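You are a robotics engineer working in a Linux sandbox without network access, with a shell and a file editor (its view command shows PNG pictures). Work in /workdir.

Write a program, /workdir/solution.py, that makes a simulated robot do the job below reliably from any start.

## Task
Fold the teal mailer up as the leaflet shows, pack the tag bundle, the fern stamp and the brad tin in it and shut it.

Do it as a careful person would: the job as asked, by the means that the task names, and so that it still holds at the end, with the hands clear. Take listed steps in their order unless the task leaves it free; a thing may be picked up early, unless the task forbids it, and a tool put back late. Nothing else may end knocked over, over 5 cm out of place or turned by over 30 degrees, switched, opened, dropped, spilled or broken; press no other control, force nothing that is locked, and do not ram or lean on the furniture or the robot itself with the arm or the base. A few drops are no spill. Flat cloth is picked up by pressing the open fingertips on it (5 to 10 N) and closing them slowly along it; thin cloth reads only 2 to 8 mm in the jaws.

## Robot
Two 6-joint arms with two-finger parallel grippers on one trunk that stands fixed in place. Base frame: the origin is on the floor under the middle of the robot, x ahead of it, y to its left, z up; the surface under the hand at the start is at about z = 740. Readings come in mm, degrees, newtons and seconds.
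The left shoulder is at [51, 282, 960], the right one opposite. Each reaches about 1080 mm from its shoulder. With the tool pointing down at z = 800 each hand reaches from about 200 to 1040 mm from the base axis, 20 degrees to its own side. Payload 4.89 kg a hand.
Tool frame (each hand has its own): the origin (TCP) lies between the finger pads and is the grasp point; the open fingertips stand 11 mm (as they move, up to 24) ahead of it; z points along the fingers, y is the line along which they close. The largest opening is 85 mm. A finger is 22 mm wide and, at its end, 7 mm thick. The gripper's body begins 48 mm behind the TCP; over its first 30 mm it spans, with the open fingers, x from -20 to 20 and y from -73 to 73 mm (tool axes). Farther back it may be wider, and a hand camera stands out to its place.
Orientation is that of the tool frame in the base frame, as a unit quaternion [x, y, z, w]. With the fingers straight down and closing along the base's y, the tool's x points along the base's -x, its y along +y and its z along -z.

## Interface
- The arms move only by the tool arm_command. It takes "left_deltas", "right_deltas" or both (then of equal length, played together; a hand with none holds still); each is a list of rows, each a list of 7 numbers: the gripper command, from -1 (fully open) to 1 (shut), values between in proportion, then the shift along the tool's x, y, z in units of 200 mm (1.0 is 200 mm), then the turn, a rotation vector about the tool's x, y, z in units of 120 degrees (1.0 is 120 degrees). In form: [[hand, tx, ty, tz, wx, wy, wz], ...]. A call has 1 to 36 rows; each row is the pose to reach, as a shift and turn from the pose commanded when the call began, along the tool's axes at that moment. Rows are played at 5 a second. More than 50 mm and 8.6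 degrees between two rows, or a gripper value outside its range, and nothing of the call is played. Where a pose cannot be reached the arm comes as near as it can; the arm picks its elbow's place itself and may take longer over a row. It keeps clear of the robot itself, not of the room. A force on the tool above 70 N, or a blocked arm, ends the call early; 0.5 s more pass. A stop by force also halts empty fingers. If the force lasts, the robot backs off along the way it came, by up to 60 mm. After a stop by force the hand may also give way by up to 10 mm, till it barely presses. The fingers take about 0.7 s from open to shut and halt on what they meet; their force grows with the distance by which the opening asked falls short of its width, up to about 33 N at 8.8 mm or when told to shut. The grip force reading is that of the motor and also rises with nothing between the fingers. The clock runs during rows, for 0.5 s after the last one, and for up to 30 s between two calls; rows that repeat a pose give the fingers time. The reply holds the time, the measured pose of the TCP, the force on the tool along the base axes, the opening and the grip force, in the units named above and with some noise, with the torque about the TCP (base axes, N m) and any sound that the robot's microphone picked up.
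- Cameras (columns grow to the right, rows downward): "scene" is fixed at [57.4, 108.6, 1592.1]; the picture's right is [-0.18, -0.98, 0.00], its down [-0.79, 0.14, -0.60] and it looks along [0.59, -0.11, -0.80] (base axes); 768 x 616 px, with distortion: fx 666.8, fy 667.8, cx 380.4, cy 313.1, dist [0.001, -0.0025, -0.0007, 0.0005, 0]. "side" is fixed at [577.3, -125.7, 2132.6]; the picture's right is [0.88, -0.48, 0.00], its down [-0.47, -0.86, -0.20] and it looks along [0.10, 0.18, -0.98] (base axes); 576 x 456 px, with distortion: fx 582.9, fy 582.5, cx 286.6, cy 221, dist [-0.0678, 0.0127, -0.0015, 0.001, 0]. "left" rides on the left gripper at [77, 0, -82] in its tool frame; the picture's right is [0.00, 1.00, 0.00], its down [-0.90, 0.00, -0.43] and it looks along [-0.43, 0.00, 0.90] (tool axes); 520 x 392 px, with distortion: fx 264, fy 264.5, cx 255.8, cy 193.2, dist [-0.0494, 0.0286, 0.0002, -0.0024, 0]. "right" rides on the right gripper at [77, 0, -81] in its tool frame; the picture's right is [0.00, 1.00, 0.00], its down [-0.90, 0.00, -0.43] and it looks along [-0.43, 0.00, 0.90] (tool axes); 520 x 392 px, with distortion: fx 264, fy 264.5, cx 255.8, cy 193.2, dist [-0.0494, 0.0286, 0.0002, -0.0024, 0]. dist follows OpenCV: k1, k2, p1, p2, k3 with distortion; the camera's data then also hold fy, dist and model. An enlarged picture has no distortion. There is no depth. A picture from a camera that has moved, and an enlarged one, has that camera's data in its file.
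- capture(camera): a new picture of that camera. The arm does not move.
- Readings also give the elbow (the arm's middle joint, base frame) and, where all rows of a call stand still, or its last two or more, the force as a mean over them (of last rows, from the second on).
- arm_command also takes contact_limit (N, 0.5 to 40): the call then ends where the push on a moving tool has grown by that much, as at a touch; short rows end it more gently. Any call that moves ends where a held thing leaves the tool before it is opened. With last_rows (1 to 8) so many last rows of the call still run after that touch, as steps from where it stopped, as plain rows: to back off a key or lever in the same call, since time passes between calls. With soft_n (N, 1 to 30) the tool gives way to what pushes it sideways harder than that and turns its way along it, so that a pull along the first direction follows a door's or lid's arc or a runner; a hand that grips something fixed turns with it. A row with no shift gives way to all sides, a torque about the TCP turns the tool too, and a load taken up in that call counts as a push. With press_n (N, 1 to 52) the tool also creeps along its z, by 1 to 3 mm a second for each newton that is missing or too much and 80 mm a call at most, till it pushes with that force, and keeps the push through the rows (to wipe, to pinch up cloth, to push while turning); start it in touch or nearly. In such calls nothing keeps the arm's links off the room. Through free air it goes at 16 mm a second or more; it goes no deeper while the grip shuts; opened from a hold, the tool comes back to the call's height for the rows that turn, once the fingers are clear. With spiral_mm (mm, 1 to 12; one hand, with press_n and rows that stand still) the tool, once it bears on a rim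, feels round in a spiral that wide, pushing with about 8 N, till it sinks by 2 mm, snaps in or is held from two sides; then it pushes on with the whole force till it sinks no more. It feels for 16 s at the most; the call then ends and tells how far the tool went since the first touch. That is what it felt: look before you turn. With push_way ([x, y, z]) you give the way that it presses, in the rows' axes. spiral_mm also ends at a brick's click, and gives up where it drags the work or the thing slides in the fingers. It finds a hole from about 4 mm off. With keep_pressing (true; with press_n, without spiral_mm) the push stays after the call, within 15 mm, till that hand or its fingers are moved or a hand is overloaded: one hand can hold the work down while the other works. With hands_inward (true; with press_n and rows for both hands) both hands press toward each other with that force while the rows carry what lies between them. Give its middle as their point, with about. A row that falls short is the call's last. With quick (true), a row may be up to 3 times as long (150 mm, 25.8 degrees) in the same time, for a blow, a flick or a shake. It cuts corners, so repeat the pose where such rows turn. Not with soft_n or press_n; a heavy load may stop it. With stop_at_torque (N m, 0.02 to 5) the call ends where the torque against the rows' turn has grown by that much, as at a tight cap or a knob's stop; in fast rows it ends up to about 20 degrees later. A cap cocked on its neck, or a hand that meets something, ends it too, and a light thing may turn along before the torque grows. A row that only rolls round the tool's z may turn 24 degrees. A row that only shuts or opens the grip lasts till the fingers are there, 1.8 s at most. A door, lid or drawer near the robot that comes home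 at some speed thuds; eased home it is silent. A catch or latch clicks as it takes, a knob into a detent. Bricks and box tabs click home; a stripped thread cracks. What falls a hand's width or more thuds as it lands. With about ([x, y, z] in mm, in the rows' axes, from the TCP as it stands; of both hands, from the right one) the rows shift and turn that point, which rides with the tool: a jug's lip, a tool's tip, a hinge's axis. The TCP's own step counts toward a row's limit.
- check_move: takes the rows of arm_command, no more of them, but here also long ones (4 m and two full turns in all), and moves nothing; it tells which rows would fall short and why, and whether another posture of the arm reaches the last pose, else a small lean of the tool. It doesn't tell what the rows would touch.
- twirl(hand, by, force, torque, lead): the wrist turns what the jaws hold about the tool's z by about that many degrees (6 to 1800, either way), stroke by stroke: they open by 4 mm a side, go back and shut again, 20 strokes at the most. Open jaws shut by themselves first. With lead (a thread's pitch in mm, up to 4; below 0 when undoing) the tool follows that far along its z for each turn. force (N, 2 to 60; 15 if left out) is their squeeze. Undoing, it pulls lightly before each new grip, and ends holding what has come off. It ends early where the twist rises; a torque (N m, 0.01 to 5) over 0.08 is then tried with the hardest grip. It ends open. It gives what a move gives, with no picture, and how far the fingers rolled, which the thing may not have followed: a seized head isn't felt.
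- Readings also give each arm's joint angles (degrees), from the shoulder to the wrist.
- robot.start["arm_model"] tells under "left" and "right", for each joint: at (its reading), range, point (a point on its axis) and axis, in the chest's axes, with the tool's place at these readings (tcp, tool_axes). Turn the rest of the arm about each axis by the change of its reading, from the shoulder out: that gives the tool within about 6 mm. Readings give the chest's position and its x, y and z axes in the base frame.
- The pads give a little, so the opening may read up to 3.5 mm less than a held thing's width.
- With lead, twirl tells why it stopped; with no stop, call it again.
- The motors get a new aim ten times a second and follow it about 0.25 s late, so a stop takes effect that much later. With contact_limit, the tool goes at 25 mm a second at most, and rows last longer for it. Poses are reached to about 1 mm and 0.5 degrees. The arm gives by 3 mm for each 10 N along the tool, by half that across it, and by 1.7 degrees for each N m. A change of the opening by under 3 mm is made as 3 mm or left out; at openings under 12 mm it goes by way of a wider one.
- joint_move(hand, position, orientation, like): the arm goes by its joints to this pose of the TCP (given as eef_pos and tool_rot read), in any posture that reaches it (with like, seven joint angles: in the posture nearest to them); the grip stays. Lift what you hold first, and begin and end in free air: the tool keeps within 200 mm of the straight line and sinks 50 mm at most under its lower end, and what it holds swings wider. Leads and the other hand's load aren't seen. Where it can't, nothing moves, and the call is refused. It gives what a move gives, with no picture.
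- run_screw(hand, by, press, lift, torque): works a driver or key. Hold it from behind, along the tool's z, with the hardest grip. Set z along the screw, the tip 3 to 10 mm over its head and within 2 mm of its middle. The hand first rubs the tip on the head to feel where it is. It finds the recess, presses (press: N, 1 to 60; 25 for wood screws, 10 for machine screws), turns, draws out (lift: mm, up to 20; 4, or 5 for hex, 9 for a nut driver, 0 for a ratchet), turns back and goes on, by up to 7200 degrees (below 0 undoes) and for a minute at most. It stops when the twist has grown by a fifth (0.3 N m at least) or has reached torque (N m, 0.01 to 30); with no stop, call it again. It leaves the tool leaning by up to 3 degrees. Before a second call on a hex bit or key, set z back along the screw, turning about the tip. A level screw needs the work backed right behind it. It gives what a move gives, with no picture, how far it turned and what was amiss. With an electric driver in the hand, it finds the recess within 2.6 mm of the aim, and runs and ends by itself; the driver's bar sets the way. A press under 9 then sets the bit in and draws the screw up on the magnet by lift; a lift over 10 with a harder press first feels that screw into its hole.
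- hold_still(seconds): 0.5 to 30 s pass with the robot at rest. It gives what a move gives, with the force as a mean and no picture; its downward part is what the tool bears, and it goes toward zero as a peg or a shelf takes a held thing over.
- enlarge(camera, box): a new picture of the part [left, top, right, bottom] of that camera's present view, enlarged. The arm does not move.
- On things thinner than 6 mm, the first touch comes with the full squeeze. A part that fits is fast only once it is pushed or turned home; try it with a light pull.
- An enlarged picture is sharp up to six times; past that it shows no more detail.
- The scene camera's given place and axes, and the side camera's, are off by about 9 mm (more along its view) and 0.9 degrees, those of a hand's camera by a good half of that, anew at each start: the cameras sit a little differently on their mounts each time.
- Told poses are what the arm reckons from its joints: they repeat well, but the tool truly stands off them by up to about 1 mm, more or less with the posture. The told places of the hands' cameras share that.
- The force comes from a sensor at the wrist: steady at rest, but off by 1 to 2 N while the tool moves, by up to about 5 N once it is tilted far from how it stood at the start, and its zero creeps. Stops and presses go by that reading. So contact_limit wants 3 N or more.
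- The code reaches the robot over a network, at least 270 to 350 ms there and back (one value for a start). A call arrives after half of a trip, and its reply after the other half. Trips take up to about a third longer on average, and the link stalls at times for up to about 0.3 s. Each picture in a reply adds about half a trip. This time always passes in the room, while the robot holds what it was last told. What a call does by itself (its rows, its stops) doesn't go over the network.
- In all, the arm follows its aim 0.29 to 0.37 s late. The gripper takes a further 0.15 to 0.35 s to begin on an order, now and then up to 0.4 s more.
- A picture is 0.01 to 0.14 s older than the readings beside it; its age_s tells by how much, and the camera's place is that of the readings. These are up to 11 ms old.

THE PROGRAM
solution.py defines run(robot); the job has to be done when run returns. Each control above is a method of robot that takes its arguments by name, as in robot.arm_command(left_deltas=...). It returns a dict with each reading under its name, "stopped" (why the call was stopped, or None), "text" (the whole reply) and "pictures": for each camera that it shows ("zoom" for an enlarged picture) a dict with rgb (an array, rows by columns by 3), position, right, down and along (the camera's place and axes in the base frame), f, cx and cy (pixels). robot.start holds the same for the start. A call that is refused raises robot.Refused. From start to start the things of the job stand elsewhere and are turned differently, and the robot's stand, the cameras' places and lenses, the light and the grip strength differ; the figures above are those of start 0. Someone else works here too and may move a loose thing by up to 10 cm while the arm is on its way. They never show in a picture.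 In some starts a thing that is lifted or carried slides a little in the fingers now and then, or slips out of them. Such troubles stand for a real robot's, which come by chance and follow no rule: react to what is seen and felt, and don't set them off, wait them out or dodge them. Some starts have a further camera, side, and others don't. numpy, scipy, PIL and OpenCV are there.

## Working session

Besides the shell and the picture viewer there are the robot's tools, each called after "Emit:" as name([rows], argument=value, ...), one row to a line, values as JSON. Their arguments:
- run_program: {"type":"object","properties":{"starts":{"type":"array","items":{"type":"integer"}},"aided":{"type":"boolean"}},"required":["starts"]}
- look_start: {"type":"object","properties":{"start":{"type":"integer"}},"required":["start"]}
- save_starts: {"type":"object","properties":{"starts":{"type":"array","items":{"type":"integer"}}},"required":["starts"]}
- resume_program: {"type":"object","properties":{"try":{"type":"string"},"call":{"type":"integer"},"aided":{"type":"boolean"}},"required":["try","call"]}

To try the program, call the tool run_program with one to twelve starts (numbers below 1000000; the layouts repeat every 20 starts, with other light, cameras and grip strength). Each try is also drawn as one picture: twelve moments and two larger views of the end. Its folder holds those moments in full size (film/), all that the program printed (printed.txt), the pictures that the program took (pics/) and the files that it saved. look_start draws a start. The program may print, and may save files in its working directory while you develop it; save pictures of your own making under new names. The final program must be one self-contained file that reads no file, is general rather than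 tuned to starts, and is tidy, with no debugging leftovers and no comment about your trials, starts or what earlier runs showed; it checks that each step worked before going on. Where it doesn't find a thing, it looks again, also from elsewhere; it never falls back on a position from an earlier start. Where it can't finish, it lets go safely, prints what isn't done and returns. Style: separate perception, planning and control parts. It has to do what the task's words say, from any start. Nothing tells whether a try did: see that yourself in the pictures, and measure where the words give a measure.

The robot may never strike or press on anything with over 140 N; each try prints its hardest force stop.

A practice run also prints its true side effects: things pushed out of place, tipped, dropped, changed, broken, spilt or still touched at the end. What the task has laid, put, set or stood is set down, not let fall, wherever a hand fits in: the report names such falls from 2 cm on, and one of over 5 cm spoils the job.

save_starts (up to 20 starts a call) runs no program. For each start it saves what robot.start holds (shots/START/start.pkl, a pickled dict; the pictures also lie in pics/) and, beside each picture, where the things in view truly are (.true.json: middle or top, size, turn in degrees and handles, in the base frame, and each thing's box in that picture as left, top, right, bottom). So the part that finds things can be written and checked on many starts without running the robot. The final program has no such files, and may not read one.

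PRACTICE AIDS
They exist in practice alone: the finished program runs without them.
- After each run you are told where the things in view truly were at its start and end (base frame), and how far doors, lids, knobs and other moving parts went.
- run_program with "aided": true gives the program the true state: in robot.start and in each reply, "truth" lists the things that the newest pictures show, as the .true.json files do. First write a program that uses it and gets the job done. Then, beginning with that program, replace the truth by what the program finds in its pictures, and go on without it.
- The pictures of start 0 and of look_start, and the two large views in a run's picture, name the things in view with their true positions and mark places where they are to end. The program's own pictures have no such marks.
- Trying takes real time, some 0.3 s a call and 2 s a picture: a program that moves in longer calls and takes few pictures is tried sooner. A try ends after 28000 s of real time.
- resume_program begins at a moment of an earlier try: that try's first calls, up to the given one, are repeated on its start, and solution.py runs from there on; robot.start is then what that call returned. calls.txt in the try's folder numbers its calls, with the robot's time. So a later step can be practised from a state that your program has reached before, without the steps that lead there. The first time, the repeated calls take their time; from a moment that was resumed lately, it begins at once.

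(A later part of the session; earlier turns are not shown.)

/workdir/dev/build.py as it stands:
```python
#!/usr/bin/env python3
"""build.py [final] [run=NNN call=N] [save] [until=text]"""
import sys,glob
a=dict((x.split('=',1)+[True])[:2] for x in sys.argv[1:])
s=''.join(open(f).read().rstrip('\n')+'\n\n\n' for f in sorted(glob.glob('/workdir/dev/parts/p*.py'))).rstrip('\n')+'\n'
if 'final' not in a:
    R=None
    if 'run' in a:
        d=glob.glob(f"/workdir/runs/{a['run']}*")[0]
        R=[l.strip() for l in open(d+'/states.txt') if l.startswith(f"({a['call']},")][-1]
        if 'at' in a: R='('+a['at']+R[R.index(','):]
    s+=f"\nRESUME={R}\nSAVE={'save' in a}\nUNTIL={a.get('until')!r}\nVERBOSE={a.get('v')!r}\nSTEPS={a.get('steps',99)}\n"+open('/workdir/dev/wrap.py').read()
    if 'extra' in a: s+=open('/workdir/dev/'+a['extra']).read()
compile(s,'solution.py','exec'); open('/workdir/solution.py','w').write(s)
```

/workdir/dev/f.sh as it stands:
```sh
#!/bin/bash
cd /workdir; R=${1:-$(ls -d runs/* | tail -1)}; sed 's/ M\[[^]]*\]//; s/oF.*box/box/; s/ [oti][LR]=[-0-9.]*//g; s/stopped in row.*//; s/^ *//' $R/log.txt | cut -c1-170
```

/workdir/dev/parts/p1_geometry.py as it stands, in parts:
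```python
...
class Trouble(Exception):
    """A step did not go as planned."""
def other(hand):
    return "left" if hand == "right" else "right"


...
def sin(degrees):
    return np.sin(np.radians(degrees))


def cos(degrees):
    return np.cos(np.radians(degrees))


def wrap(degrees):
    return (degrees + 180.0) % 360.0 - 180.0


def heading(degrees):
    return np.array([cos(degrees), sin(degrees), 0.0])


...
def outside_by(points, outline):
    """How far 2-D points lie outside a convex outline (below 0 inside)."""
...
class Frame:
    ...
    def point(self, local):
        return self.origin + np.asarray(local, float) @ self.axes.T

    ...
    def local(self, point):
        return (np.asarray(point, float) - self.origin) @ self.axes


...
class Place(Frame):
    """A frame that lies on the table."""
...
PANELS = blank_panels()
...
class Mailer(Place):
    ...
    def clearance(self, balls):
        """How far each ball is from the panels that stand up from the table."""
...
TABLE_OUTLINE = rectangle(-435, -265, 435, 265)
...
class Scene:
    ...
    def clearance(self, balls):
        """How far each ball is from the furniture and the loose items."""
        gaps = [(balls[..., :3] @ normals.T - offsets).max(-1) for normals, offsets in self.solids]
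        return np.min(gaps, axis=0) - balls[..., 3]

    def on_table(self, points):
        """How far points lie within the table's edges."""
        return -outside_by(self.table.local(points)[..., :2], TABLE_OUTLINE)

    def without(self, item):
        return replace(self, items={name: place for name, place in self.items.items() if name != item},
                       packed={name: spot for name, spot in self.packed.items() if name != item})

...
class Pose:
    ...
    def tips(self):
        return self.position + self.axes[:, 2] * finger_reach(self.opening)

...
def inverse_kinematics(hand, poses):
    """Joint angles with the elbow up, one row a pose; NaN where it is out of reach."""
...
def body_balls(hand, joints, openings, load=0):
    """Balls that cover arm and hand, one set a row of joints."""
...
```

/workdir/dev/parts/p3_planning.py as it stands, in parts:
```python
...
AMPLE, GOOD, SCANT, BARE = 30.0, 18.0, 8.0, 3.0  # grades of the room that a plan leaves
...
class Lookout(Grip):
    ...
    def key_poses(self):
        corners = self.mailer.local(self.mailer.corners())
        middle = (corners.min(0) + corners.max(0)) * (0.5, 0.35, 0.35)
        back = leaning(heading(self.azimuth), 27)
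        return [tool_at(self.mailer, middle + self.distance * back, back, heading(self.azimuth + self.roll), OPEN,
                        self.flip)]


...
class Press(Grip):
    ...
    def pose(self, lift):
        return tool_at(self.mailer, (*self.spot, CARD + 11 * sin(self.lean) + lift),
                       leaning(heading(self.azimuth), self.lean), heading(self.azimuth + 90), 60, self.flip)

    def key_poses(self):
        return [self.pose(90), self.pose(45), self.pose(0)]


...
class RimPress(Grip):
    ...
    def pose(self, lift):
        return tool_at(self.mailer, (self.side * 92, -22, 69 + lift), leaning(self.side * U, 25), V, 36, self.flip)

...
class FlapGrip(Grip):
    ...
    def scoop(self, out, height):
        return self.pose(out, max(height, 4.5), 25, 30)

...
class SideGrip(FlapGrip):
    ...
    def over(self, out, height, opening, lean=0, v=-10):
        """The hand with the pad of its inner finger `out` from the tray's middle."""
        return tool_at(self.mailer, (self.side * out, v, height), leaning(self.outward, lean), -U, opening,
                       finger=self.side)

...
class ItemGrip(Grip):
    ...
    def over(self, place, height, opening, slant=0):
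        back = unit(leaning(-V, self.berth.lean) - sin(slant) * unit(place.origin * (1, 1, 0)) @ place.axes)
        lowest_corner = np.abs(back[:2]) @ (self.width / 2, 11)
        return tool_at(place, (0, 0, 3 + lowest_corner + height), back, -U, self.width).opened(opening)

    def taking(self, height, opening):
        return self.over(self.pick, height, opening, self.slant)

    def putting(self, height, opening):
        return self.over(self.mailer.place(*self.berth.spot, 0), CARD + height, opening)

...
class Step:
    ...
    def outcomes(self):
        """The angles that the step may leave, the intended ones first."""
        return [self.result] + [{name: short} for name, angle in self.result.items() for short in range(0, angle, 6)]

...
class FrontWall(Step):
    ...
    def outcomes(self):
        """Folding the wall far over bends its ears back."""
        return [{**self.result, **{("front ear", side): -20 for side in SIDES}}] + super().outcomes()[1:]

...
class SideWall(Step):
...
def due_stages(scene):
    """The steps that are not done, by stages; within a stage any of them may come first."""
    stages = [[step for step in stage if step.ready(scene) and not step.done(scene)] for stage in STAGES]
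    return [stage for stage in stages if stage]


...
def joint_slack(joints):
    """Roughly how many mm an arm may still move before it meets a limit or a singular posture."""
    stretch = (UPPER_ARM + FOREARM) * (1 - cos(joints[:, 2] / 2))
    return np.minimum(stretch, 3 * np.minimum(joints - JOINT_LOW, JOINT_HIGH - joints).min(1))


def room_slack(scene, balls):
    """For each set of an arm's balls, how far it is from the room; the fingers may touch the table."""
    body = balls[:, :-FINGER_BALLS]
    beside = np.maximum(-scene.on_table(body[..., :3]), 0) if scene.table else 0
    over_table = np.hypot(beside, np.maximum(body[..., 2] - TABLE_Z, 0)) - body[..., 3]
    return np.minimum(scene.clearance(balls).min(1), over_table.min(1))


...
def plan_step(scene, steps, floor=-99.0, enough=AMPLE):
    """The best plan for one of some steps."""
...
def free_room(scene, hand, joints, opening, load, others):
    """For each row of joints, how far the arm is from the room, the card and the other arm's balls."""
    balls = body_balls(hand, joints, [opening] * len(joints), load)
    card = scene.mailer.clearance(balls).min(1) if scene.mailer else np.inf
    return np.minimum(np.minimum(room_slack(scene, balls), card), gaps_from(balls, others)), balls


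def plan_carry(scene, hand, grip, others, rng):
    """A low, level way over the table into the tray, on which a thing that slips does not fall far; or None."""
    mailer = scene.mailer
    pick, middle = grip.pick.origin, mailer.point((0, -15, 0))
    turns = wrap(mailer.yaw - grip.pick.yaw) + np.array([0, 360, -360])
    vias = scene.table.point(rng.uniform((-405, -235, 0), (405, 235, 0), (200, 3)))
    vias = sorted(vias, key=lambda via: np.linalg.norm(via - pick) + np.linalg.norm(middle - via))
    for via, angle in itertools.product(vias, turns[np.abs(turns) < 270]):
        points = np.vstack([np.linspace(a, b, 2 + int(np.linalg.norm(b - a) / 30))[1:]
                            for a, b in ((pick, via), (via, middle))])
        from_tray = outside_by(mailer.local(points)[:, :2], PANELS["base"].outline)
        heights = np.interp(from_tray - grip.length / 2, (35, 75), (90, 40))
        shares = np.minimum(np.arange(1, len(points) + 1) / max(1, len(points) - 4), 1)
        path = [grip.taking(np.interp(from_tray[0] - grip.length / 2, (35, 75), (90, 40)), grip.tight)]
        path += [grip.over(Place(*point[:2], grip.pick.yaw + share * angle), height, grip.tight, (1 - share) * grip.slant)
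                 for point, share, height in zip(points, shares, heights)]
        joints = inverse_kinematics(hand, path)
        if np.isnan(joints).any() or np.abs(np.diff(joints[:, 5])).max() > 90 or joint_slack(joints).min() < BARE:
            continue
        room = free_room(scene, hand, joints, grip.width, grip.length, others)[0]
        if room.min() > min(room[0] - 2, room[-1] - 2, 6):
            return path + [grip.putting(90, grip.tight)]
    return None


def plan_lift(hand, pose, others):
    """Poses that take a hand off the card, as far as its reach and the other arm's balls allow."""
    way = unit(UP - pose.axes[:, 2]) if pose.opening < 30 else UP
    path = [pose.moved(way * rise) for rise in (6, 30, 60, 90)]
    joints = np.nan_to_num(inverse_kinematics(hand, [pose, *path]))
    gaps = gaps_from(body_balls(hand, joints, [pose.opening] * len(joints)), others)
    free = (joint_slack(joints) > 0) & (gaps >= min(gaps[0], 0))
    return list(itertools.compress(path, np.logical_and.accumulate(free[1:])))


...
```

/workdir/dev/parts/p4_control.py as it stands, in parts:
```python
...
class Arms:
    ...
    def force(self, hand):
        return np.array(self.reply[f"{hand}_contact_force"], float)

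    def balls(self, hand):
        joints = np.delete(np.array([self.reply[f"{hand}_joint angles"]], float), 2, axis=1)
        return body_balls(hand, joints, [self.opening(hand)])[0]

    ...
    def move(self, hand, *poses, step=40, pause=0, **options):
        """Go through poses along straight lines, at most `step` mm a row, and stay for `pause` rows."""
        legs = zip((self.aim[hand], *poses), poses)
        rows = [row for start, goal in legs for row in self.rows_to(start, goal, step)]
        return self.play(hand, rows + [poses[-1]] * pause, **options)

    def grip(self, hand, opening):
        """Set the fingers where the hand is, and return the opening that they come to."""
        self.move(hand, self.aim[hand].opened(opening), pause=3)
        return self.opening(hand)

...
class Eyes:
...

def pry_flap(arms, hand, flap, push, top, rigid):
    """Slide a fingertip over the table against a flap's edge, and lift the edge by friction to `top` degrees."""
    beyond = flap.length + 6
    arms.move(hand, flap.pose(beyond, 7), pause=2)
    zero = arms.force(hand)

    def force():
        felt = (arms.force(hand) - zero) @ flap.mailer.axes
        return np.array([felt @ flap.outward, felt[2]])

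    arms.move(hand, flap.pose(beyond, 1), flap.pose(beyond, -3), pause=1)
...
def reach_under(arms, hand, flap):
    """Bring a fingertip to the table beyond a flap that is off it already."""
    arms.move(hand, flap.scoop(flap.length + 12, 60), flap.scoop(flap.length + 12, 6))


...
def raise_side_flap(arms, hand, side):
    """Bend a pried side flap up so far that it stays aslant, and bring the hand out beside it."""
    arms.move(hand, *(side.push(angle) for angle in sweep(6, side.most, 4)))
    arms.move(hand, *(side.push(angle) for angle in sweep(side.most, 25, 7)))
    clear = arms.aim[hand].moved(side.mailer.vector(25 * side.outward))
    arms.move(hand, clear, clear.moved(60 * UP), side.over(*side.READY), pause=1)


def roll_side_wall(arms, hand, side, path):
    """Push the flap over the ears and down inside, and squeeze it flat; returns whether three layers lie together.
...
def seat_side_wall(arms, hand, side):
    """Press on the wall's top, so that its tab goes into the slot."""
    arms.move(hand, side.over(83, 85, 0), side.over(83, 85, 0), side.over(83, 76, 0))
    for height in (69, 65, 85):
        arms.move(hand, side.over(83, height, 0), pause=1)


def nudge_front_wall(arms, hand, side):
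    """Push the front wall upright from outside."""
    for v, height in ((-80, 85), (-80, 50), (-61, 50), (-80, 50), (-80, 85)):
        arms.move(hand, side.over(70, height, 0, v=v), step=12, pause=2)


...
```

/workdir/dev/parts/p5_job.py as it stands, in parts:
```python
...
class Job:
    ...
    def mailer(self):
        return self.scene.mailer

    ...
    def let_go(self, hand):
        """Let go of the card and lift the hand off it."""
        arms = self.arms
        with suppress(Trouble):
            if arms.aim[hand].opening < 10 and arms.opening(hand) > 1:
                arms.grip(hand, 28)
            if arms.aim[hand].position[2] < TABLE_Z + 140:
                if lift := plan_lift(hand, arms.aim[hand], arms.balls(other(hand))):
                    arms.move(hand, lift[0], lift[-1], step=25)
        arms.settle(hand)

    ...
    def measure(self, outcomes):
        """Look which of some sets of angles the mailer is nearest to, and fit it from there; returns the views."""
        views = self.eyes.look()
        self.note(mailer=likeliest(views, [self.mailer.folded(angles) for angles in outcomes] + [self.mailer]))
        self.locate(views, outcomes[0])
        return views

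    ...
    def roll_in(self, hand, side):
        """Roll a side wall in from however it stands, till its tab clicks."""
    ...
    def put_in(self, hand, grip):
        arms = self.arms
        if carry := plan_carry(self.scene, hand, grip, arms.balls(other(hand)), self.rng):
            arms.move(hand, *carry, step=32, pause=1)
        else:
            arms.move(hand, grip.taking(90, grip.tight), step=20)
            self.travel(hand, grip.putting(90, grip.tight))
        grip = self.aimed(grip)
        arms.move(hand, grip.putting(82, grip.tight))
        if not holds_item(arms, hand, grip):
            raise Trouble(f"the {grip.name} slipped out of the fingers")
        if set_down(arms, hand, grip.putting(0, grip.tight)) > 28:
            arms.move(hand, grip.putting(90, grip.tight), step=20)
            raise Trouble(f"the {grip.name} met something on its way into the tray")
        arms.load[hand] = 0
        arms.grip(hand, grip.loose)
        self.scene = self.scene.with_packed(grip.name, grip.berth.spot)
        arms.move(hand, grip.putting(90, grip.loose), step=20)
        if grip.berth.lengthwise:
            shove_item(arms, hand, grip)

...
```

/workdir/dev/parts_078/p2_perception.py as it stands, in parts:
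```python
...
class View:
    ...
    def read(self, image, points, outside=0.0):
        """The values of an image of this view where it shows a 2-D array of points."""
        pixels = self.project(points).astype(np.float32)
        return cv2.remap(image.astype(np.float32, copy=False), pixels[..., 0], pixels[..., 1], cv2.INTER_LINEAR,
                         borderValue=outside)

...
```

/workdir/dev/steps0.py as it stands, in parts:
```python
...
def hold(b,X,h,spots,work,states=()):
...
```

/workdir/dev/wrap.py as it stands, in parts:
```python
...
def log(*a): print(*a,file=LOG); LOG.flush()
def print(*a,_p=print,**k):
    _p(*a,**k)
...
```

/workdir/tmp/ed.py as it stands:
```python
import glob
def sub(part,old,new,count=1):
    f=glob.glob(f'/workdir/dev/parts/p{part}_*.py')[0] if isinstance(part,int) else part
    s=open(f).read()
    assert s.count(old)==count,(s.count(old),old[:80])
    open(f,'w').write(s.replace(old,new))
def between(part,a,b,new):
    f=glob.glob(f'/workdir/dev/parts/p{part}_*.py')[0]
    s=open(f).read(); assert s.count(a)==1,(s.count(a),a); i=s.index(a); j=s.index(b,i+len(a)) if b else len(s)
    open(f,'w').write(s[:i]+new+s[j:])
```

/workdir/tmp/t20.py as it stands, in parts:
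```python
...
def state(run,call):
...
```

```bash
cd /workdir; cat > tmp/t54.py <<'E'
exec(open('/workdir/tmp/t20.py').read())
for run,call in (('066_start68',424),('066_start54',411)):
    sc=state(run,call)[0]; p=plan_step(sc,due_stages(sc)[0]); grip=p.work; hand=p.hand
    hp=p.hold.key_poses()[0]; others=body_balls(other(hand),inverse_kinematics(other(hand),[hp]),[85])[0]
    scene=sc.without(grip.name); mailer=scene.mailer
    print('table corners',mailer.local(scene.table.point([(*c,0) for c in TABLE_OUTLINE]))[:,:2].tolist())
    pick, middle = grip.pick.origin, mailer.point((0, -15, 0)); angle=wrap(mailer.yaw - grip.pick.yaw)
    for v in ((200,-60),(250,-20),(200,0),(300,0),(160,-60)):
        via=mailer.point((*v,0))
        points = np.vstack([np.linspace(a, b, 2 + int(np.linalg.norm(b - a) / 30))[1:] for a, b in ((pick, via), (via, middle))])
        from_tray = outside_by(mailer.local(points)[:, :2], PANELS["base"].outline)
        heights = np.interp(from_tray - grip.length / 2, (35, 75), (90, 40))
        shares = np.minimum(np.arange(1, len(points) + 1) / max(1, len(points) - 4), 1)
        path = [grip.over(Place(*point[:2], grip.pick.yaw + share * angle), height, grip.tight, (1 - share) * grip.slant) for point, share, height in zip(points, shares, heights)]
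        joints = inverse_kinematics(hand, path); room=free_room(scene, hand, joints, grip.width, grip.length, others)[0]
        print(v,scene.on_table(via).round(),joint_slack(joints).min().round(),room.round().astype(int))
E
OMP_NUM_THREADS=1 python3 tmp/t54.py
```

```text
table corners [[-110.49087755403424, -231.9072204770657], [590.7566107613887, 283.02186214627073], [277.0641811172872, 710.2186079016432], [-424.1833071981357, 195.28952527830685]]
(200, -60) -45.0 128.0 [97 83 61 47 27 22 22 22 22 23 34 58 67 54 34 20  9  7  7  9]
(250, -20) -43.0 129.0 [97 83 62 50 28 23 22 22 27 40 52 44 53 35 26 15  7  8  8  9]
(200, 0) 3.0 125.0 [97 83 62 50 28 11 17 22 22 22 23 47 26 13 14  7 10  9  9]
(300, 0) -56.0 130.0 [97 83 70 60 40 32 22 35 50 66 51 36 38 42 24 16 14  7 10  9  9]
(160, -60) -22.0 126.0 [97 83 61 46 25 14 22 22 22 22 34 50 56 47 29 18 10  8  7  9]
table corners [[-50.988209545570484, -263.44871933707776], [608.4896359024731, 303.9920012348658], [262.8073578528983, 705.7428725997659], [-396.67048759514523, 138.30215202782233]]
(200, -60) -9.0 129.0 [30 15 15 15 15 15 41 61 75 58 51 58 74 59 38 29 20 11 17 21 22]
(250, -20) -12.0 126.0 [31 15 15 15 15 15 35 61 80 75 70 76 61 54 38 30 18 11 19 23 22]
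(200, 0) 36.0 150.0 [29 17 15 15 15 21 50 70 53 31 23 36 32 29 20 11 18 20 22]
(300, 0) -29.0 118.0 [31 15 15 15 15 15 37 61 81 97 81 60 46 41 33 29 17 11 19 21 22]
(160, -60) 17.0 145.0 [28 16 15 15 15 27 56 76 49 30 28 46 39 34 27 15 11 16 20 22]
```

```bash
cd /workdir; python3 - <<'E'
import sys; sys.path.insert(0,'tmp')
from ed import *
sub(3,'def plan_carry(scene, hand, grip, others, rng):','def plan_carry(scene, hand, grip, others):')
sub(3,'''    vias = scene.table.point(rng.uniform((-405, -235, 0), (405, 235, 0), (200, 3)))
    vias = sorted(vias, key=lambda via: np.linalg.norm(via - pick) + np.linalg.norm(middle - via))
''','''    vias = mailer.point([radius * heading(angle) for radius in (130, 165, 200, 260) for angle in range(0, 360, 8)])
    detours = cdist(vias, [pick, middle]).sum(1) + 20 * np.maximum(35 - scene.on_table(vias), 0)
''')
sub(3,'itertools.product(vias, turns[','itertools.product(vias[detours.argsort()], turns[')
sub(5,'arms.balls(other(hand)), self.rng):\n            arms.move(hand, *carry','arms.balls(other(hand))):\n            arms.move(hand, *carry')
E
cat > tmp/t55.py <<'E'
exec(open('/workdir/tmp/t20.py').read())
for d in sorted(glob.glob('/workdir/runs/06[06]*')):
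    out=[]
    for m in re.finditer(r'^pack the.*?(slack \S+)\] #(\d+)',open(d+'/log.txt').read(),re.M):
        sc=state(d.split('/')[-1],int(m.group(2)))[0]; p=plan_step(sc,due_stages(sc)[0]); g=p.work; h=p.hand
        if not isinstance(g,ItemGrip): continue
        hp=p.hold.key_poses()[0]; others=body_balls(other(h),inverse_kinematics(other(h),[hp]),[85])[0]
        t=time.time(); c=plan_carry(sc.without(g.name),h,g,others)
        out.append(f'{h[0]}{min(sc.on_table(q.tips()) for q in c):.0f}/{len(c)}/{time.time()-t:.1f}' if c else 'NONE')
    print(d[-11:],*out)
E
OMP_NUM_THREADS=1 python3 tmp/t55.py
```

```text
060_start40 r36/20/0.2 r26/16/0.4 r26/16/0.4 r59/17/0.1
060_start41 r93/19/0.1 r84/10/0.0 r58/15/0.0
060_start42 r80/15/0.1 r70/18/0.2 r107/18/0.0
060_start43 r102/13/0.0 r98/9/0.0 r122/15/0.0
060_start44 r170/13/0.0
060_start45 r101/14/0.1 r100/12/0.1 r120/19/0.1
060_start46 r42/22/0.2 NONE r84/13/0.0
060_start47 r182/17/0.0 l54/12/0.0 r177/12/0.0
060_start48
060_start49 r77/19/0.1 r90/8/0.0 r94/15/0.0 r106/16/0.1
060_start50 r58/19/0.1 r48/20/0.2 r48/20/0.2 r-8/13/0.0 r-6/13/0.0 r-7/13/0.0
060_start51 r98/13/0.1 r73/10/0.0 r149/14/0.0
066_start52 r67/19/0.1 r53/17/0.1 r71/13/0.0
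066_start53 r113/15/0.1 r40/12/0.0 r83/13/0.0 r49/16/0.0
066_start54 r42/19/0.1 r58/20/0.1 r82/21/0.1 r-3/15/0.8 r30/17/0.0
066_start55 r-5/22/0.6 r56/21/0.1 r86/20/0.1
066_start56 r127/14/0.1 r140/15/0.1 r133/16/0.0
066_start57 r144/15/0.0 r131/11/0.0 r78/12/0.0 r105/7/0.0
066_start58
066_start59
066_start62 r99/15/0.0 r88/17/0.1 r106/18/0.0
066_start64
066_start68 r31/21/0.2 r31/21/0.2 r31/21/0.2 r-1/21/0.5 r27/13/0.2
066_start70 r59/18/0.1 r59/20/0.1 r51/20/0.2 r17/20/0.4
```

```bash
cd /workdir; cat > tmp/t55.py <<'E'
exec(open('/workdir/tmp/t20.py').read())
for d in ['/workdir/runs/'+x for x in ('060_start46','060_start50','066_start54','066_start55','066_start68','066_start70')]:
    for m in re.finditer(r'^pack the.*?(slack \S+)\] #(\d+)',open(d+'/log.txt').read(),re.M):
        sc=state(d.split('/')[-1],int(m.group(2)))[0]; p=plan_step(sc,due_stages(sc)[0]); g=p.work; h=p.hand
        if not isinstance(g,ItemGrip): continue
        hp=p.hold.key_poses()[0]; others=body_balls(other(h),inverse_kinematics(other(h),[hp]),[85])[0]
        c=plan_carry(sc.without(g.name),h,g,others)
        if not c or min(sc.on_table(q.tips()) for q in c)<20:
            print(d[-11:],m.group(2),g.name,round(p.slack),'pick',sc.mailer.local(g.pick.origin)[:2],round(wrap(g.pick.yaw-sc.mailer.yaw)),'on',round(sc.on_table(g.pick.origin)),'mailer on',round(sc.on_table(sc.mailer.origin)),inverse_kinematics(h,[g.taking(90,30),g.putting(90,30)])[:,5])
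            if c: print('   ',[round(sc.on_table(q.tips())) for q in c])
E
OMP_NUM_THREADS=1 python3 tmp/t55.py
```

```text
060_start46 389 fern stamp 30 pick [208.81 213.63] -111 on 203 mailer on 168 [125.09  30.62]
060_start50 446 fern stamp 30 pick [-302.68  -14.97] 22 on -8 mailer on 133 [19.72 23.55]
    [-8, 15, 39, 62, 85, 110, 135, 161, 160, 147, 134, 120, 160]
060_start50 458 fern stamp 30 pick [-301.84  -13.67] 28 on -6 mailer on 133 [13.3  23.52]
    [-6, 17, 39, 62, 85, 110, 135, 161, 160, 147, 134, 121, 160]
060_start50 470 fern stamp 30 pick [-302.02  -14.18] 29 on -7 mailer on 133 [12.28 23.53]
    [-7, 16, 39, 62, 85, 110, 135, 161, 160, 147, 134, 120, 160]
066_start54 444 fern stamp 30 pick [263.75 114.11] -113 on 81 mailer on 166 [133.93  46.44]
    [81, 60, 39, 18, -3, 14, 32, 50, 67, 85, 102, 120, 137, 155, 159]
066_start55 390 tag bundle 17 pick [240.61 323.33] -46 on 252 mailer on 166 [60.8  37.59]
    [252, 229, 205, 182, 159, 135, 112, 89, 65, 42, 19, -5, 13, 31, 49, 66, 84, 102, 119, 137, 155, 158]
066_start68 486 fern stamp 29 pick [154.89 292.81] 57 on 264 mailer on 122 [-46.2   32.18]
    [263, 240, 213, 187, 160, 133, 106, 80, 53, 26, -1, 12, 24, 36, 48, 61, 73, 85, 98, 110, 149]
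066_start70 459 brad tin 30 pick [164.14 238.56] 27 on 257 mailer on 133 [-22.51  22.69]
    [257, 244, 216, 187, 159, 131, 102, 74, 45, 17, 28, 40, 51, 62, 74, 85, 97, 108, 120, 119]
```

```bash
cd /workdir; cat > tmp/t56.py <<'E'
exec(open('/workdir/tmp/t20.py').read())
for run,call in (('060_start46',389),('066_start54',444),('066_start55',390),('066_start68',486)):
    sc=state(run,call)[0]; p=plan_step(sc,due_stages(sc)[0]); grip=p.work; hand=p.hand
    hp=p.hold.key_poses()[0]; others=body_balls(other(hand),inverse_kinematics(other(hand),[hp]),[85])[0]
    scene=sc.without(grip.name); mailer=scene.mailer; print(run,grip.berth, {k:mailer.local(v.origin)[:2] for k,v in scene.items.items()})
    pick, middle = grip.pick.origin, mailer.point((0, -15, 0)); angle=wrap(mailer.yaw - grip.pick.yaw)
    for v in ((200,-30),(165,-40),(130,-60)):
        via=mailer.point((*v,0))
        points = np.vstack([np.linspace(a, b, 2 + int(np.linalg.norm(b - a) / 30))[1:] for a, b in ((pick, via), (via, middle))])
        from_tray = outside_by(mailer.local(points)[:, :2], PANELS["base"].outline)
        heights = np.interp(from_tray - grip.length / 2, (35, 75), (90, 40))
        shares = np.minimum(np.arange(1, len(points) + 1) / max(1, len(points) - 4), 1)
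        path = [grip.over(Place(*point[:2], grip.pick.yaw + share * angle), height, grip.tight, (1 - share) * grip.slant) for point, share, height in zip(points, shares, heights)]
        joints = inverse_kinematics(hand, path); room,b=free_room(scene, hand, joints, grip.width, grip.length, others)
        print(v,scene.on_table(via).round(),joint_slack(joints).min().round(),room.round().astype(int),'card',mailer.clearance(b).min().round(),'room',room_slack(scene,b).min().round())
E
OMP_NUM_THREADS=1 python3 tmp/t56.py
```

```text
060_start46 Berth(spot=(-15, 22), lean=20, lengthwise=False) {'brad tin': array([251.84, 140.21])}
(200, -30) 19.0 103.0 [21 17 17 -8 -9  6 -1 32 56 35 31 21 13 20 24 26] card -9.0 room 17.0
(165, -40) 34.0 105.0 [ 22  17  17 -18 -20  -9   8  36  37  31  19  13  21  23  26] card -20.0 room 17.0
(130, -60) 40.0 105.0 [ 25  17  16 -15 -15 -14   3  32  32  28  16  13  16  20  26] card -15.0 room 17.0
066_start54 Berth(spot=(-15, -23), lean=3, lengthwise=False) {'brad tin': array([384.29, 150.19])}
(200, -30) 13.0 143.0 [34 -1 13 41 28 43 40 29 20 11 18 24 22] card -1.0 room 72.0
(165, -40) 28.0 153.0 [34 -6  5 29  8 28 40 30 17 11 20 22 22] card -6.0 room 73.0
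(130, -60) 36.0 154.0 [ 32 -10   3  19  -2  27  30  26  14  11  15  19  22] card -10.0 room 75.0
066_start55 Berth(spot=(14, 2), lean=12, lengthwise=True) {'fern stamp': array([364.24, 326.09]), 'brad tin': array([406.43, 245.87])}
(200, -30) 12.0 52.0 [50 48 72 46 22 13 27 20  2 20 48 63 49 34 17  7  7  8  8] card 2.0 room 48.0
(165, -40) 27.0 49.0 [53 48 75 47 19 -1  7 16 -8 -1 27 37 50 31 15  8  7  7  8] card -8.0 room 48.0
(130, -60) 35.0 48.0 [ 55  52  76  46  17 -10  -5  12   0  -8   4  18  31  28  20  13   9   7   8] card -10.0 room 52.0
066_start68 Berth(spot=(-15, 22), lean=20, lengthwise=False) {'brad tin': array([243.64, 120.73])}
(200, -30) -21.0 67.0 [87 77 61 38 17  0  5 21 39 54 63 40 31 21 13 20 24 26] card 0.0 room 17.0
(165, -40) -8.0 64.0 [ 84  82  63  49  22  -4 -15  -7   8  26  39  39  32  19  13  20  23  26] card -15.0 room 20.0
(130, -60) -4.0 65.0 [ 84  82  65  42  15 -13 -15 -19   5  30  29  30  16  13  16  20  26] card -19.0 room 30.0
```

```bash
cd /workdir; python3 - <<'E'
import sys; sys.path.insert(0,'tmp')
from ed import *
between(3,'def plan_carry','def plan_lift','''def ways_to_tray(scene, start):
    """Ways over the table from a point to the tray, also round the lid; short ones that keep off its edge first."""
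    mailer = scene.mailer
    beside_lid = mailer.point((250 * np.sign(mailer.local(start)[0]), 60, 0))
    ways = [np.array([start, *detour, *mailer.point([radius * heading(angle), -15 * V])])
            for radius in (130, 165, 200, 260) for angle in range(0, 360, 8) for detour in ([], [beside_lid])]
    return sorted(ways, key=lambda way: np.linalg.norm(np.diff(way, axis=0), axis=1).sum()
                  + 20 * np.maximum(35 - scene.on_table(way), 0).sum())


def plan_carry(scene, hand, grip, others):
    """A low, level path into the tray, on which a thing that slips does not fall far; or None."""
    mailer = scene.mailer
    turns = wrap(mailer.yaw - grip.pick.yaw) + np.array([0, 360, -360])
    for way, angle in itertools.product(ways_to_tray(scene, grip.pick.origin), turns[np.abs(turns) < 270]):
        points = np.vstack([way[0]] + [np.linspace(a, b, 2 + int(np.linalg.norm(b - a) / 30))[1:]
                                       for a, b in zip(way, way[1:])])
        from_tray = outside_by(mailer.local(points)[:, :2], PANELS["base"].outline)
        heights = np.interp(from_tray - grip.length / 2, (35, 75), (90, 40))
        shares = np.minimum(np.arange(len(points)) / max(1, len(points) - 5), 1)
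        path = [grip.over(Place(*point[:2], grip.pick.yaw + share * angle), height, grip.tight,
                          (1 - share) * grip.slant) for point, share, height in zip(points, shares, heights)]
        joints = inverse_kinematics(hand, path)
        if np.isnan(joints).any() or np.abs(np.diff(joints[:, 5])).max() > 90 or joint_slack(joints).min() < BARE:
            continue
        room = free_room(scene, hand, joints, grip.width, grip.length, others)[0]
        if room.min() > min(room[0] - 2, room[-1] - 2, 6):
            return path + [grip.putting(90, grip.tight)]
    return None


''')
E
OMP_NUM_THREADS=1 python3 tmp/t55.py
```

```text
060_start46 389 fern stamp 30 pick [208.81 213.63] -111 on 203 mailer on 168 [125.09  30.62]
060_start50 446 fern stamp 30 pick [-302.68  -14.97] 22 on -8 mailer on 133 [19.72 23.55]
    [-8, 15, 39, 62, 85, 110, 135, 161, 160, 147, 134, 120, 160]
060_start50 458 fern stamp 30 pick [-301.84  -13.67] 28 on -6 mailer on 133 [13.3  23.52]
    [-6, 17, 39, 62, 85, 110, 135, 161, 160, 147, 134, 121, 160]
060_start50 470 fern stamp 30 pick [-302.02  -14.18] 29 on -7 mailer on 133 [12.28 23.53]
    [-7, 16, 39, 62, 85, 110, 135, 161, 160, 147, 134, 120, 160]
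```

```bash
cd /workdir; python3 - <<'E'
import sys; sys.path.insert(0,'tmp')
from ed import *
sub(3,'''    beside_lid = mailer.point((250 * np.sign(mailer.local(start)[0]), 60, 0))
''','''    detours = [[]] + [[mailer.point((u * np.sign(mailer.local(start)[0]), 60, 0))] for u in (250, 310)]
''')
sub(3,'for detour in ([], [beside_lid])]','for detour in detours]')
E
OMP_NUM_THREADS=1 python3 tmp/t55.py; sed -n 1,30p runs/066_start53/log.txt | cut -c1-160; grep -c . runs/066_start53/calls.txt
```

```text
060_start46 389 fern stamp 30 pick [208.81 213.63] -111 on 203 mailer on 168 [125.09  30.62]
    [203, 177, 150, 124, 98, 72, 46, 20, 31, 41, 52, 63, 73, 84, 96, 108, 121, 133, 145, 157, 195]
060_start50 446 fern stamp 30 pick [-302.68  -14.97] 22 on -8 mailer on 133 [19.72 23.55]
    [-8, 15, 39, 62, 85, 110, 135, 161, 160, 147, 134, 120, 160]
060_start50 458 fern stamp 30 pick [-301.84  -13.67] 28 on -6 mailer on 133 [13.3  23.52]
    [-6, 17, 39, 62, 85, 110, 135, 161, 160, 147, 134, 121, 160]
060_start50 470 fern stamp 30 pick [-302.02  -14.18] 29 on -7 mailer on 133 [12.28 23.53]
    [-7, 16, 39, 62, 85, 110, 135, 161, 160, 147, 134, 120, 160]
survey #22 t=104 err [ 0.7 -0.1] 0.2 
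   mounts {'left': array([-0.4, -0.4,  0.4, -2.5,  0.6,  0.6]), 'right': array([ 0.1,  0.6,  0. ,  1.6,  2.8, -5.6]), 'scene': array([-0.3, -0.7,  0.6, 13.1,  3
crease the right back ear [right slack 30] #22 real=269
   aim moved=0.2 ov=0.98 #28 t=131 err [ 0.8 -0.2] 0.2 
   aim moved=0.5 ov=0.97 #34 t=137 err [ 1.1 -0.3] 0.2 
   #50 STOP stopped in row 4 (left hand): the held thing left the tool; the commanded pose is now the measured one
  inspect ov=0.96 #57 t=187 err [ 0.4 -0. ] 0.3 beR=90/90
slide to [-234.8 -116.5   -2.6] [left slack 30] #57 real=343
   aim moved=0.2 ov=0.97 #63 t=218 err [0.4 0. ] 0.2 
  inspect ov=0.96 #74 t=246 err [ 0.8 -0.2] -0.2 beR=90/90
fold the front wall up [left slack 18] #74 real=375
   aim moved=0.4 ov=0.98 #83 t=280 err [ 0.4 -0.2] -0.1 
   aim moved=0.3 ov=0.97 #89 t=287 err [ 0.4 -0.4] -0.2 
trouble with 'fold the front wall up': the flap's edge slipped off the fingertip
   #101 STOP stopped in row 4 (right hand): the held thing left the tool; the commanded pose is now the measured one
  inspect ov=0.96 #111 t=342 err [ 0.5 -0.1] 0.2 beR=90/90
fold the front wall up [left slack 21] #111 real=430
   aim moved=0.4 ov=0.97 #120 t=375 err [ 0.3 -0.2] 0.2 
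   aim moved=0.3 ov=0.96 #126 t=382 err [ 0.4 -0.2] 0.2 
trouble with 'fold the front wall up': the flap's edge slipped off the fingertip
   #137 STOP stopped in row 4 (right hand): the held thing left the tool; the commanded pose is now the measured one
  inspect ov=0.96 #147 t=433 err [0.5 0.2] -0.0 beR=90/90
fold the front wall up [left slack 25] #147 real=484
   aim moved=0.5 ov=0.97 #156 t=467 err [0.2 0.2] 0.0 
   aim moved=0.4 ov=0.96 #162 t=474 err [ 0.2 -0.1] -0.1 
   #178 STOP stopped in row 4 (right hand): the held thing left the tool; the commanded pose is now the measured one
  inspect ov=0.96 #188 t=559 err [0.5 0.3] 0.1 F=2/2 beR=90/90
fold the front wall up [left slack 28] #188 real=560
   aim moved=0.4 ov=0.97 #197 t=593 err [0.3 0.1] 0.2 
   aim moved=0.3 ov=0.96 #203 t=600 err [0.3 0.1] 0.1 
770
```

```bash
cd /workdir; python3 dev/build.py run=066_start53 call=74 v=front steps=3
```

```text
(no output)
```

Emit:
resume_program(try="066_start53", call=74, aided=true)

```text
start 53: the program ran to its end; ended at 583 s after 113 calls; force stops 0; side effects: none; picture: runs/082_start53/film.png
truly, at the start (base frame, mm): teal mailer middle [580.0, 102.0, 741.0], turned -42.0 degrees; tag bundle middle [836.0, -73.0, 748.0], turned -153.0 degrees; teal mailer inside top [583.0, 105.0, 743.0], turned -42.0 degrees; fern stamp middle [654.0, -94.0, 748.0], turned 26.0 degrees; brad tin middle [746.0, -175.0, 748.0], turned 73.0 degrees; teal mailer left lid wing middle [617.0, 295.0, 741.0], turned to 0.0 degrees (shut 90.0, open 0.0); teal mailer left back ear middle [556.0, 236.0, 741.0], turned to 0.0 degrees (shut 90.0, open 0.0); teal mailer lid middle [693.0, 227.0, 741.0], turned to -0.0 degrees (shut 90.0, open 0.0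); teal mailer back wall middle [637.0, 165.0, 741.0], turned to -0.0 degrees (shut 90.0, open 0.0); teal mailer tuck flap middle [746.0, 287.0, 741.0], turned to -0.0 degrees (shut 90.0, open 0.0); teal mailer left outer wall middle [489.0, 183.0, 741.0], turned to -0.0 degrees (shut 90.0, open 0.0); teal mailer left wall top middle [462.0, 208.0, 741.0], turned to -0.0 degrees (shut 90.0, open 0.0); teal mailer right lid wing middle [768.0, 159.0, 741.0], turned to 0.0 degrees (shut 90.0, open 0.0); teal mailer right front ear middle [604.0, -32.0, 741.0], turned to -0.0 degrees (shut 90.0, open 0.0); teal mailer left inner wall middle [435.0, 232.0, 741.0], turned to -0.0 degrees (shut 90.0, open 0.0); teal mailer right back ear middle [716.0, 92.0, 741.0], turned to 0.0 degrees (shut 90.0, open 0.0)
truly, at the end (base frame, mm): teal mailer middle [509.0, 209.0, 742.0], turned -49.0 degrees; tag bundle middle [836.0, -73.0, 748.0], turned -153.0 degrees; teal mailer inside top [512.0, 212.0, 743.0], turned -49.0 degrees; fern stamp middle [654.0, -94.0, 748.0], turned 26.0 degrees; brad tin middle [746.0, -175.0, 748.0], turned 73.0 degrees; teal mailer right front ear middle [544.0, 126.0, 774.0], turned to 87.8 degrees (shut 90.0, open 0.0); teal mailer right back ear middle [628.0, 200.0, 764.0], turned to 89.6 degrees (shut 90.0, open 0.0); teal mailer left front ear middle [394.0, 250.0, 774.0], turned to -21.1 degrees (shut 90.0, open 0.0); teal mailer left back ear middle [501.0, 345.0, 742.0], turned to 0.1 degrees (shut 90.0, open 0.0); teal mailer left outer wall middle [429.0, 301.0, 742.0], turned to 0.1 degrees (shut 90.0, open 0.0); teal mailer left wall top middle [405.0, 329.0, 742.0], turned to -0.0 degrees (shut 90.0, open 0.0); teal mailer right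 outer wall middle [589.0, 117.0, 742.0], turned to 0.0 degrees (shut 90.0, open 0.0); teal mailer right wall top middle [614.0, 90.0, 742.0], turned to -0.0 degrees (shut 90.0, open 0.0); teal mailer left inner wall middle [381.0, 356.0, 742.0], turned to -0.0 degrees (shut 90.0, open 0.0); teal mailer right inner wall middle [637.0, 62.0, 742.0], turned to -0.0 degrees (shut 90.0, open 0.0); teal mailer front wall middle [470.0, 175.0, 775.0], turned to 89.9 degrees (shut 90.0, open 0.0)
truly, parts that move: teal mailer left lid wing turns from 90 (shut) to 0 (open) degrees: 0 at the start, 0 to 0.2 on the way, 0.2 at the end; teal mailer left back ear turns from 90 (shut) to 0 (open) degrees: 0 at the start, 0 to 0.1 on the way, 0.1 at the end; teal mailer lid turns from 90 (shut) to 0 (open) degrees: -0 at the start, -0 to 0.2 on the way, 0 at the end; teal mailer back wall turns from 90 (shut) to 0 (open) degrees: -0 at the start, -0.1 to -0 on the way, 0 at the end; teal mailer tuck flap turns from 90 (shut) to 0 (open) degrees: -0 at the start, -0 to -0 on the way, -0 at the end; teal mailer left outer wall turns from 90 (shut) to 0 (open) degrees: -0 at the start, -0 to 0.1 on the way, 0.1 at the end; teal mailer left wall top turns from 90 (shut) to 0 (open) degrees: -0 at the start, -0 to -0 on the way, -0 at the end; teal mailer right lid wing turns from 90 (shut) to 0 (open) degrees: 0 at the start, 0 to 0.1 on the way, 0.1 at the end
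ENDED Lost('until')
```

```bash
cd /workdir; sed 's/ M\[[^]]*\]//; s/oF.*box/box/; s/stopped in row.*//; s/^ *//' $(ls -d runs/* | tail -1)/log.txt | cut -c1-150 | grep -v "o85.. F.* box\[[^]]*\][-0-9.]* $" | head -90
```

```text
fold the front wall up [left slack 18] #74 real=0
.75 l [-87.   -6.4 204.5] o85.1 F[ 0.3  0.3 -0.9] box[-0.8  0.2]0.2 beR=89.8
.78 r [36.2 35.9 95.5] o60.5 F[-0.5 -0.5 -0.3] box[-0.8  0.2]0.2 
.79 r [36.3 35.9 95.6] o60.5 F[-0.4 -0.6 -0.4] box[-0.8  0.2]0.2 
aim moved=0.5 ov=0.98 #83 t=277 err [ 0.4 -0.3] -0.1 
.84 r [35.7 36.5 11.2] o60.5 F[-0.1 -0.  -0.2] box[-0.4  0.3]0.1 
.85 r [35.2 37.1  6.2] o62.8 F[-2.6 -6.5 29.6] box[-0.3  0.4]-0.1 
aim moved=0.3 ov=0.96 #89 t=284 err [ 0.4 -0.3] 0.0 
.95 l [-45.9 -73.1   6.9] o85.1 F[-1.6 -4.6 -1.3] box[-0.1  1.5]-0.3 F=3.6
.96 l [-46.2 -72.1  11.7] o85.6 F[-2.9 -7.1 -1.6] box[-0.4  2. ]-0.3 F=7.8
.97 l [-46.2 -70.   19.2] o85.6 F[-2.1 -7.5 -1.2] box[-0.3  2.5]-0.6 F=14.3
.98 l [-45.6 -66.8  27.3] o85.6 F[-1.6 -8.  -0.3] box[-0.6  2.7]-1.0 F=20.7
.99 l [-45.6 -60.1  36.3] o85.1 F[-0.6 -0.  -0.4] box[-0.6  2.7]-0.6 F=3.2
.101 l [ -44.9 -117.3   13.4] o29.9 F[ 1.1  2.  -1.2] box[-0.6  2.7]-0.6 
.102 l [-45.1  11.4  32.8] o29.9 F[ 1.4  0.9 -1. ] box[-0.5  2.9]-0.6 
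.103  box[-0.3  2.7]-0.6 
.104 l [-45.6 -86.5  89.1] o29.9 F[ 1.   1.5 -1.2] box[-0.3  2.7]-0.6 
.105 l [-45.  -86.3 178.7] o29.9 F[ 1.1  1.5 -1.6] box[-0.3  2.7]-0.6 
#106 STOP 
.106 r [35.1 35.8 56.6] o59.6 F[-0.3 -0.2 -0.5] box[-0.6  2.2]-0.6 
.107 r [34.5 37.  95.3] o59.6 F[-0.4 -0.3 -1. ] box[-0.6  2.2]-0.6 
inspect ov=0.96 #116 t=370 err [ 0.7 -0.1] -0.1 F=4/3 beR=90/90
fold the front wall up [left slack 21] #116 real=76
.120 r [36.  36.1 96.4] o60.5 F[-0.8  0.   0. ] box[-0.7  0. ]0.1 
.121 r [36.3 36.1 96.5] o60.5 F[-0.4 -0.3 -0.4] box[-0.7  0. ]0.1 
aim moved=0.4 ov=0.98 #125 t=405 err [ 0.4 -0. ] -0.0 
.126 r [34.8 36.7 10.6] o60.5 F[-0.2 -0.1 -0.6] box[-0.4  0. ]0.0 
.127 r [34.1 37.3  6.1] o62.3 F[-2.8 -6.9 29.3] box[-0.4  0. ]0.0 
aim moved=0.3 ov=0.96 #131 t=411 err [ 0.4 -0. ] -0.1 
.136 l [-46.2 -73.3   5.8] o85.1 F[-1.1 -4.7 -0.8] box[-0.3  1. ]-0.4 F=6.1
.137 l [-46.5 -72.1  11. ] o85.6 F[-0.6 -6.2 -0.9] box[-0.6  1.6]-0.4 F=10.6
.138 l [-46.3 -70.4  17.8] o85.1 F[-2.  -6.5 -1. ] box[-0.6  1.9]-0.4 F=16.6
.139 l [-46.4 -67.3  25.6] o85.6 F[-3.4 -6.9 -1.3] box[-0.2  2.3]-0.4 F=23.8
.140 l [-46.4 -62.1  34.6] o85.6 F[-2.  -8.1  1.1] box[-0.5  2.6]-0.4 F=32.5
.141 l [-45.6 -85.8  34.9] o85.1 F[-0.4  0.3 -0.7] box[-0.5  2.6]-0.4 F=10.7
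.142 l [ -45.4 -116.8   11.7] o30.4 F[ 0.6  1.9 -1.5] box[-0.5  2.6]-0.4 
.143 l [-45.    7.8  37.1] o31.5 F[ 1.  -8.5 12.3] box[-0.5  2.6]-0.4 F=146.0 feL=-23.0 feR=-23.0
.144  box[-0.5  2.9]-0.4 F=150.1 feL=-40.8 feR=-40.8
.145 l [-44.6 -85.6  87.7] o30.4 F[ 1.2  1.5 -1.4] box[-0.4  3. ]-0.4 F=89.6 feL=-21.1 feR=-21.1
.146 l [-44.4 -85.8 178.7] o30.4 F[ 1.   1.5 -1.3] box[-0.4  3. ]-0.4 
#147 STOP 
.147 r [34.6 36.4 56. ] o59.6 F[-0.6  0.1 -0.4] box[-0.4  2.5]-0.4 
.148 r [33.6 36.8 96. ] o59.6 F[-0.6 -0.  -0.8] box[-0.4  2.5]-0.4 
inspect ov=0.93 #157 t=496 err [0.5 0.1] -0.2 F=90/90 feL=-20/-21 feR=-21/-21 beR=90/90
fold the right front ear in [right slack 30] #157 real=144
.158 r [117.3 -64.6  97.7] o37.5 F[-0.2  0.3 -0.1] box[-0.5 -0.1]0.2 
.159 l [-30.2  30.7  96.9] o60.5 F[ 0.   0.  -0.8] box[-0.5 -0.1]0.2 
aim moved=0.1 ov=0.97 #163 t=515 err [0.5 0.2] -0.2 
.164 l [-30.6  30.1  10.5] o60.5 F[ 0.1  0.3 -0.5] box[-0.5 -0.2]0.2 
.165 l [-30.8  30.7   6. ] o62.3 F[ 0.2 -3.5 27.9] box[-0.5 -0.2]0.2 
aim moved=0.1 ov=0.97 #169 t=522 err [0.6 0.1] -0.2 
.170 r [117.6 -65.9  33.2] o37.5 F[-0.5  0.4 -0.4] box[-0.7 -0. ]0.2 
.171 r [118.3 -65.5  32.3] o5.5 F[-0.5  0.5 -0.2] box[-0.7 -0. ]0.2 
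.172 r [ 52.9 -35.   32.1] o6.0 F[ 0.1  0.7 -1. ] box[-0.7 -0. ]0.2 F=85.4 feR=146.8
.173  box[-0.7 -0. ]0.2 
.174 r [ 86.1 -16.4  31.5] o5.5 F[-0.5  0.2 -0.4] box[-0.7 -0. ]0.2 feR=87.8
.175 r [ 85.2 -16.2  31.8] o2.8 F[-0.8  0.2 -0.2] box[-0.7 -0. ]0.2 
.176 r [ 85.4 -12.5  26.5] o3.2 F[-1.6 -1.4  1.7] box[-0.7 -0. ]0.2 F=92.7
.177 r [ 85.9 -12.2  26.7] o29.9 F[-0.8 -0.1 -0.7] box[-0.7 -0. ]0.2 F=89.9
.178 r [ 85.5 -16.8  97.4] o29.9 F[-0.6  0.1 -0.3] box[-0.7 -0. ]0.2 
.179 r [ 86.1 -16.2 186.8] o29.9 F[-0.5  0.4 -0.1] box[-0.7 -0. ]0.2 
#180 STOP 
.180 l [-31.   29.7  54.4] o59.1 F[-0.1  0.2 -1.8] box[-0.7 -0. ]0.2 
.181 l [-31.6  30.5  95.3] o59.1 F[ 0.1 -0.3 -1.2] box[-0.7 -0. ]0.2 
inspect ov=0.93 #187 t=581 err [0.7 0.1] -0.1 F=90/90 feL=-20/-21 feR=88/88 beR=90/90
ENDED Lost('until')
```

```bash
cd /workdir; grep -n "def pry_flap" -A42 dev/parts/p4_control.py | tail -22; grep -n "def roll_in" -A26 dev/parts/p5_job.py
```

```text
136-        raise Trouble("the fingertip did not meet the flap's edge")
137-    angles = [angle for angle in (0, 4, 9, 16, 24, 33, 42) if angle <= top]
138-    for start, end in zip(angles, angles[1:]):
139-        arms.move(hand, *(flap.pose(radius * cos(a), table + radius * sin(a)) for a in np.linspace(start, end, 3)))
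140-        if force()[0] < 1:
141-            break
142-        if rigid or end < 12:
143-            radius -= np.clip((push - force() @ (cos(end), sin(end))) / 3, -1, 2)
144-    arms.move(hand, flap.pose(flap.length + 10, radius * sin(end)))
145-    if end < 30:
146-        raise Trouble("the flap's edge slipped off the fingertip")
147-    arms.move(hand, flap.scoop(flap.length + 12, 6))
148-
149-
150-def reach_under(arms, hand, flap):
151-    """Bring a fingertip to the table beyond a flap that is off it already."""
152-    arms.move(hand, flap.scoop(flap.length + 12, 60), flap.scoop(flap.length + 12, 6))
153-
154-
155-def crease_flap(arms, hand, flap, dwell):
156-    """Get behind a pried flap and fold it far enough over that it springs back to upright."""
157-    arms.move(hand, *(flap.push(angle) for angle in sweep(15, flap.most, 5)))
211:    def roll_in(self, hand, side):
212-        """Roll a side wall in from however it stands, till its tab clicks."""
213-        arms, clicks = self.arms, self.arms.clicks
214-        for attempt in range(5):
215-            path = side.RIGHTING
216-            if not self.mailer.rolled(side.side):
217-                if self.mailer.angle(("outer", side.side)) < 10:
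218-                    pry_flap(arms, hand, side, 4.5, 42, rigid=False)
219-                else:
220-                    reach_under(arms, hand, side)
221-                raise_side_flap(arms, hand, side)
222-                self.note(mailer=self.mailer.folded(side_wall(side.side, RAISED)))
223-                side, path = self.aimed(side), side.STANDING + side.WIPING
224-            if roll_side_wall(arms, hand, side, path):
225-                seat_side_wall(arms, hand, side)
226-            if arms.clicks > clicks:
227-                return
228-            if attempt:
229-                nudge_front_wall(arms, hand, side)
230-            arms.move(hand, side.over(*side.RIGHTING[0]), side.over(*side.READY), pause=1)
231-            self.measure(SideWall(side.side).outcomes())
232-            side = replace(side, mailer=self.mailer)
233-        raise Trouble("the side wall's tab did not click home")
234-
235-    def crease_wing(self, plan):
236-        squeeze_wing(self.arms, plan.hand, self.hold_down(plan))
237-
```

```bash
cd /workdir; python3 - <<'E'
import sys; sys.path.insert(0,'tmp')
from ed import *
sub(4,'''def pry_flap(arms, hand, flap, push, top, rigid):
    """Slide a fingertip over the table against a flap's edge, and lift the edge by friction to `top` degrees."""
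''','''def lift_edge(arms, hand, flap, push, top, rigid):
    """Slide a fingertip over the table against a flap's edge, and lift the edge by friction toward `top` degrees.

    Returns the angle up to which the edge was felt.
    """
''')
between(4,'    angles = [angle for angle in (0, 4, 9','def reach_under','''    reached = 0
    for end in (angle for angle in (4, 9, 16, 24, 33, 42) if angle <= top):
        arms.move(hand, *(flap.pose(radius * cos(a), table + radius * sin(a)) for a in np.linspace(reached, end, 3)))
        if force()[0] < 1:
            break
        reached = end
        if rigid or end < 12:
            radius -= np.clip((push - force() @ (cos(end), sin(end))) / 3, -1, 2)
    arms.move(hand, flap.pose(flap.length + 10, radius * sin(end)))
    return reached


def pry_flap(arms, hand, flap, push, top, rigid):
    """Bend a flat flap so far that it stays off the table. After a slip it stands a little higher and holds better."""
    for enough in (33, 24, 16):
        if lift_edge(arms, hand, flap, push, top, rigid) >= enough:
            return arms.move(hand, flap.scoop(flap.length + 12, 6))
    raise Trouble("the flap's edge slips off the fingertip")


''')
between(5,'    def roll_in','    def crease_wing','''    def roll_in(self, hand, side):
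        """Roll a side wall in from however it stands, till its tab clicks."""
        arms, clicks = self.arms, self.arms.clicks
        for _ in range(7):
            rolled, outer = self.mailer.rolled(side.side), self.mailer.angle(("outer", side.side))
            if rolled or outer > 27:
                if roll_side_wall(arms, hand, side, side.RIGHTING if rolled else side.STANDING + side.WIPING):
                    seat_side_wall(arms, hand, side)
                if arms.clicks > clicks:
                    return
                if rolled:
                    nudge_front_wall(arms, hand, side)
                arms.move(hand, side.over(*side.RIGHTING[0]), side.over(*side.READY), pause=1)
            else:
                if outer < 10:
                    pry_flap(arms, hand, side, 4.5, 42, rigid=False)
                else:
                    reach_under(arms, hand, side)
                raise_side_flap(arms, hand, side)
            self.measure(SideWall(side.side).outcomes())
            side = replace(side, mailer=self.mailer)
        raise Trouble("the side wall's tab did not click home")

''')
E
grep -h -A12 "^\.[0-9]* [lr] \[-*19[01]\.[0-9]* *-[0-9.]* *10\." runs/080_start58/log.txt | head -0
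python3 dev/build.py run=066_start53 call=74 v=front steps=1
```

```text
(no output)
```

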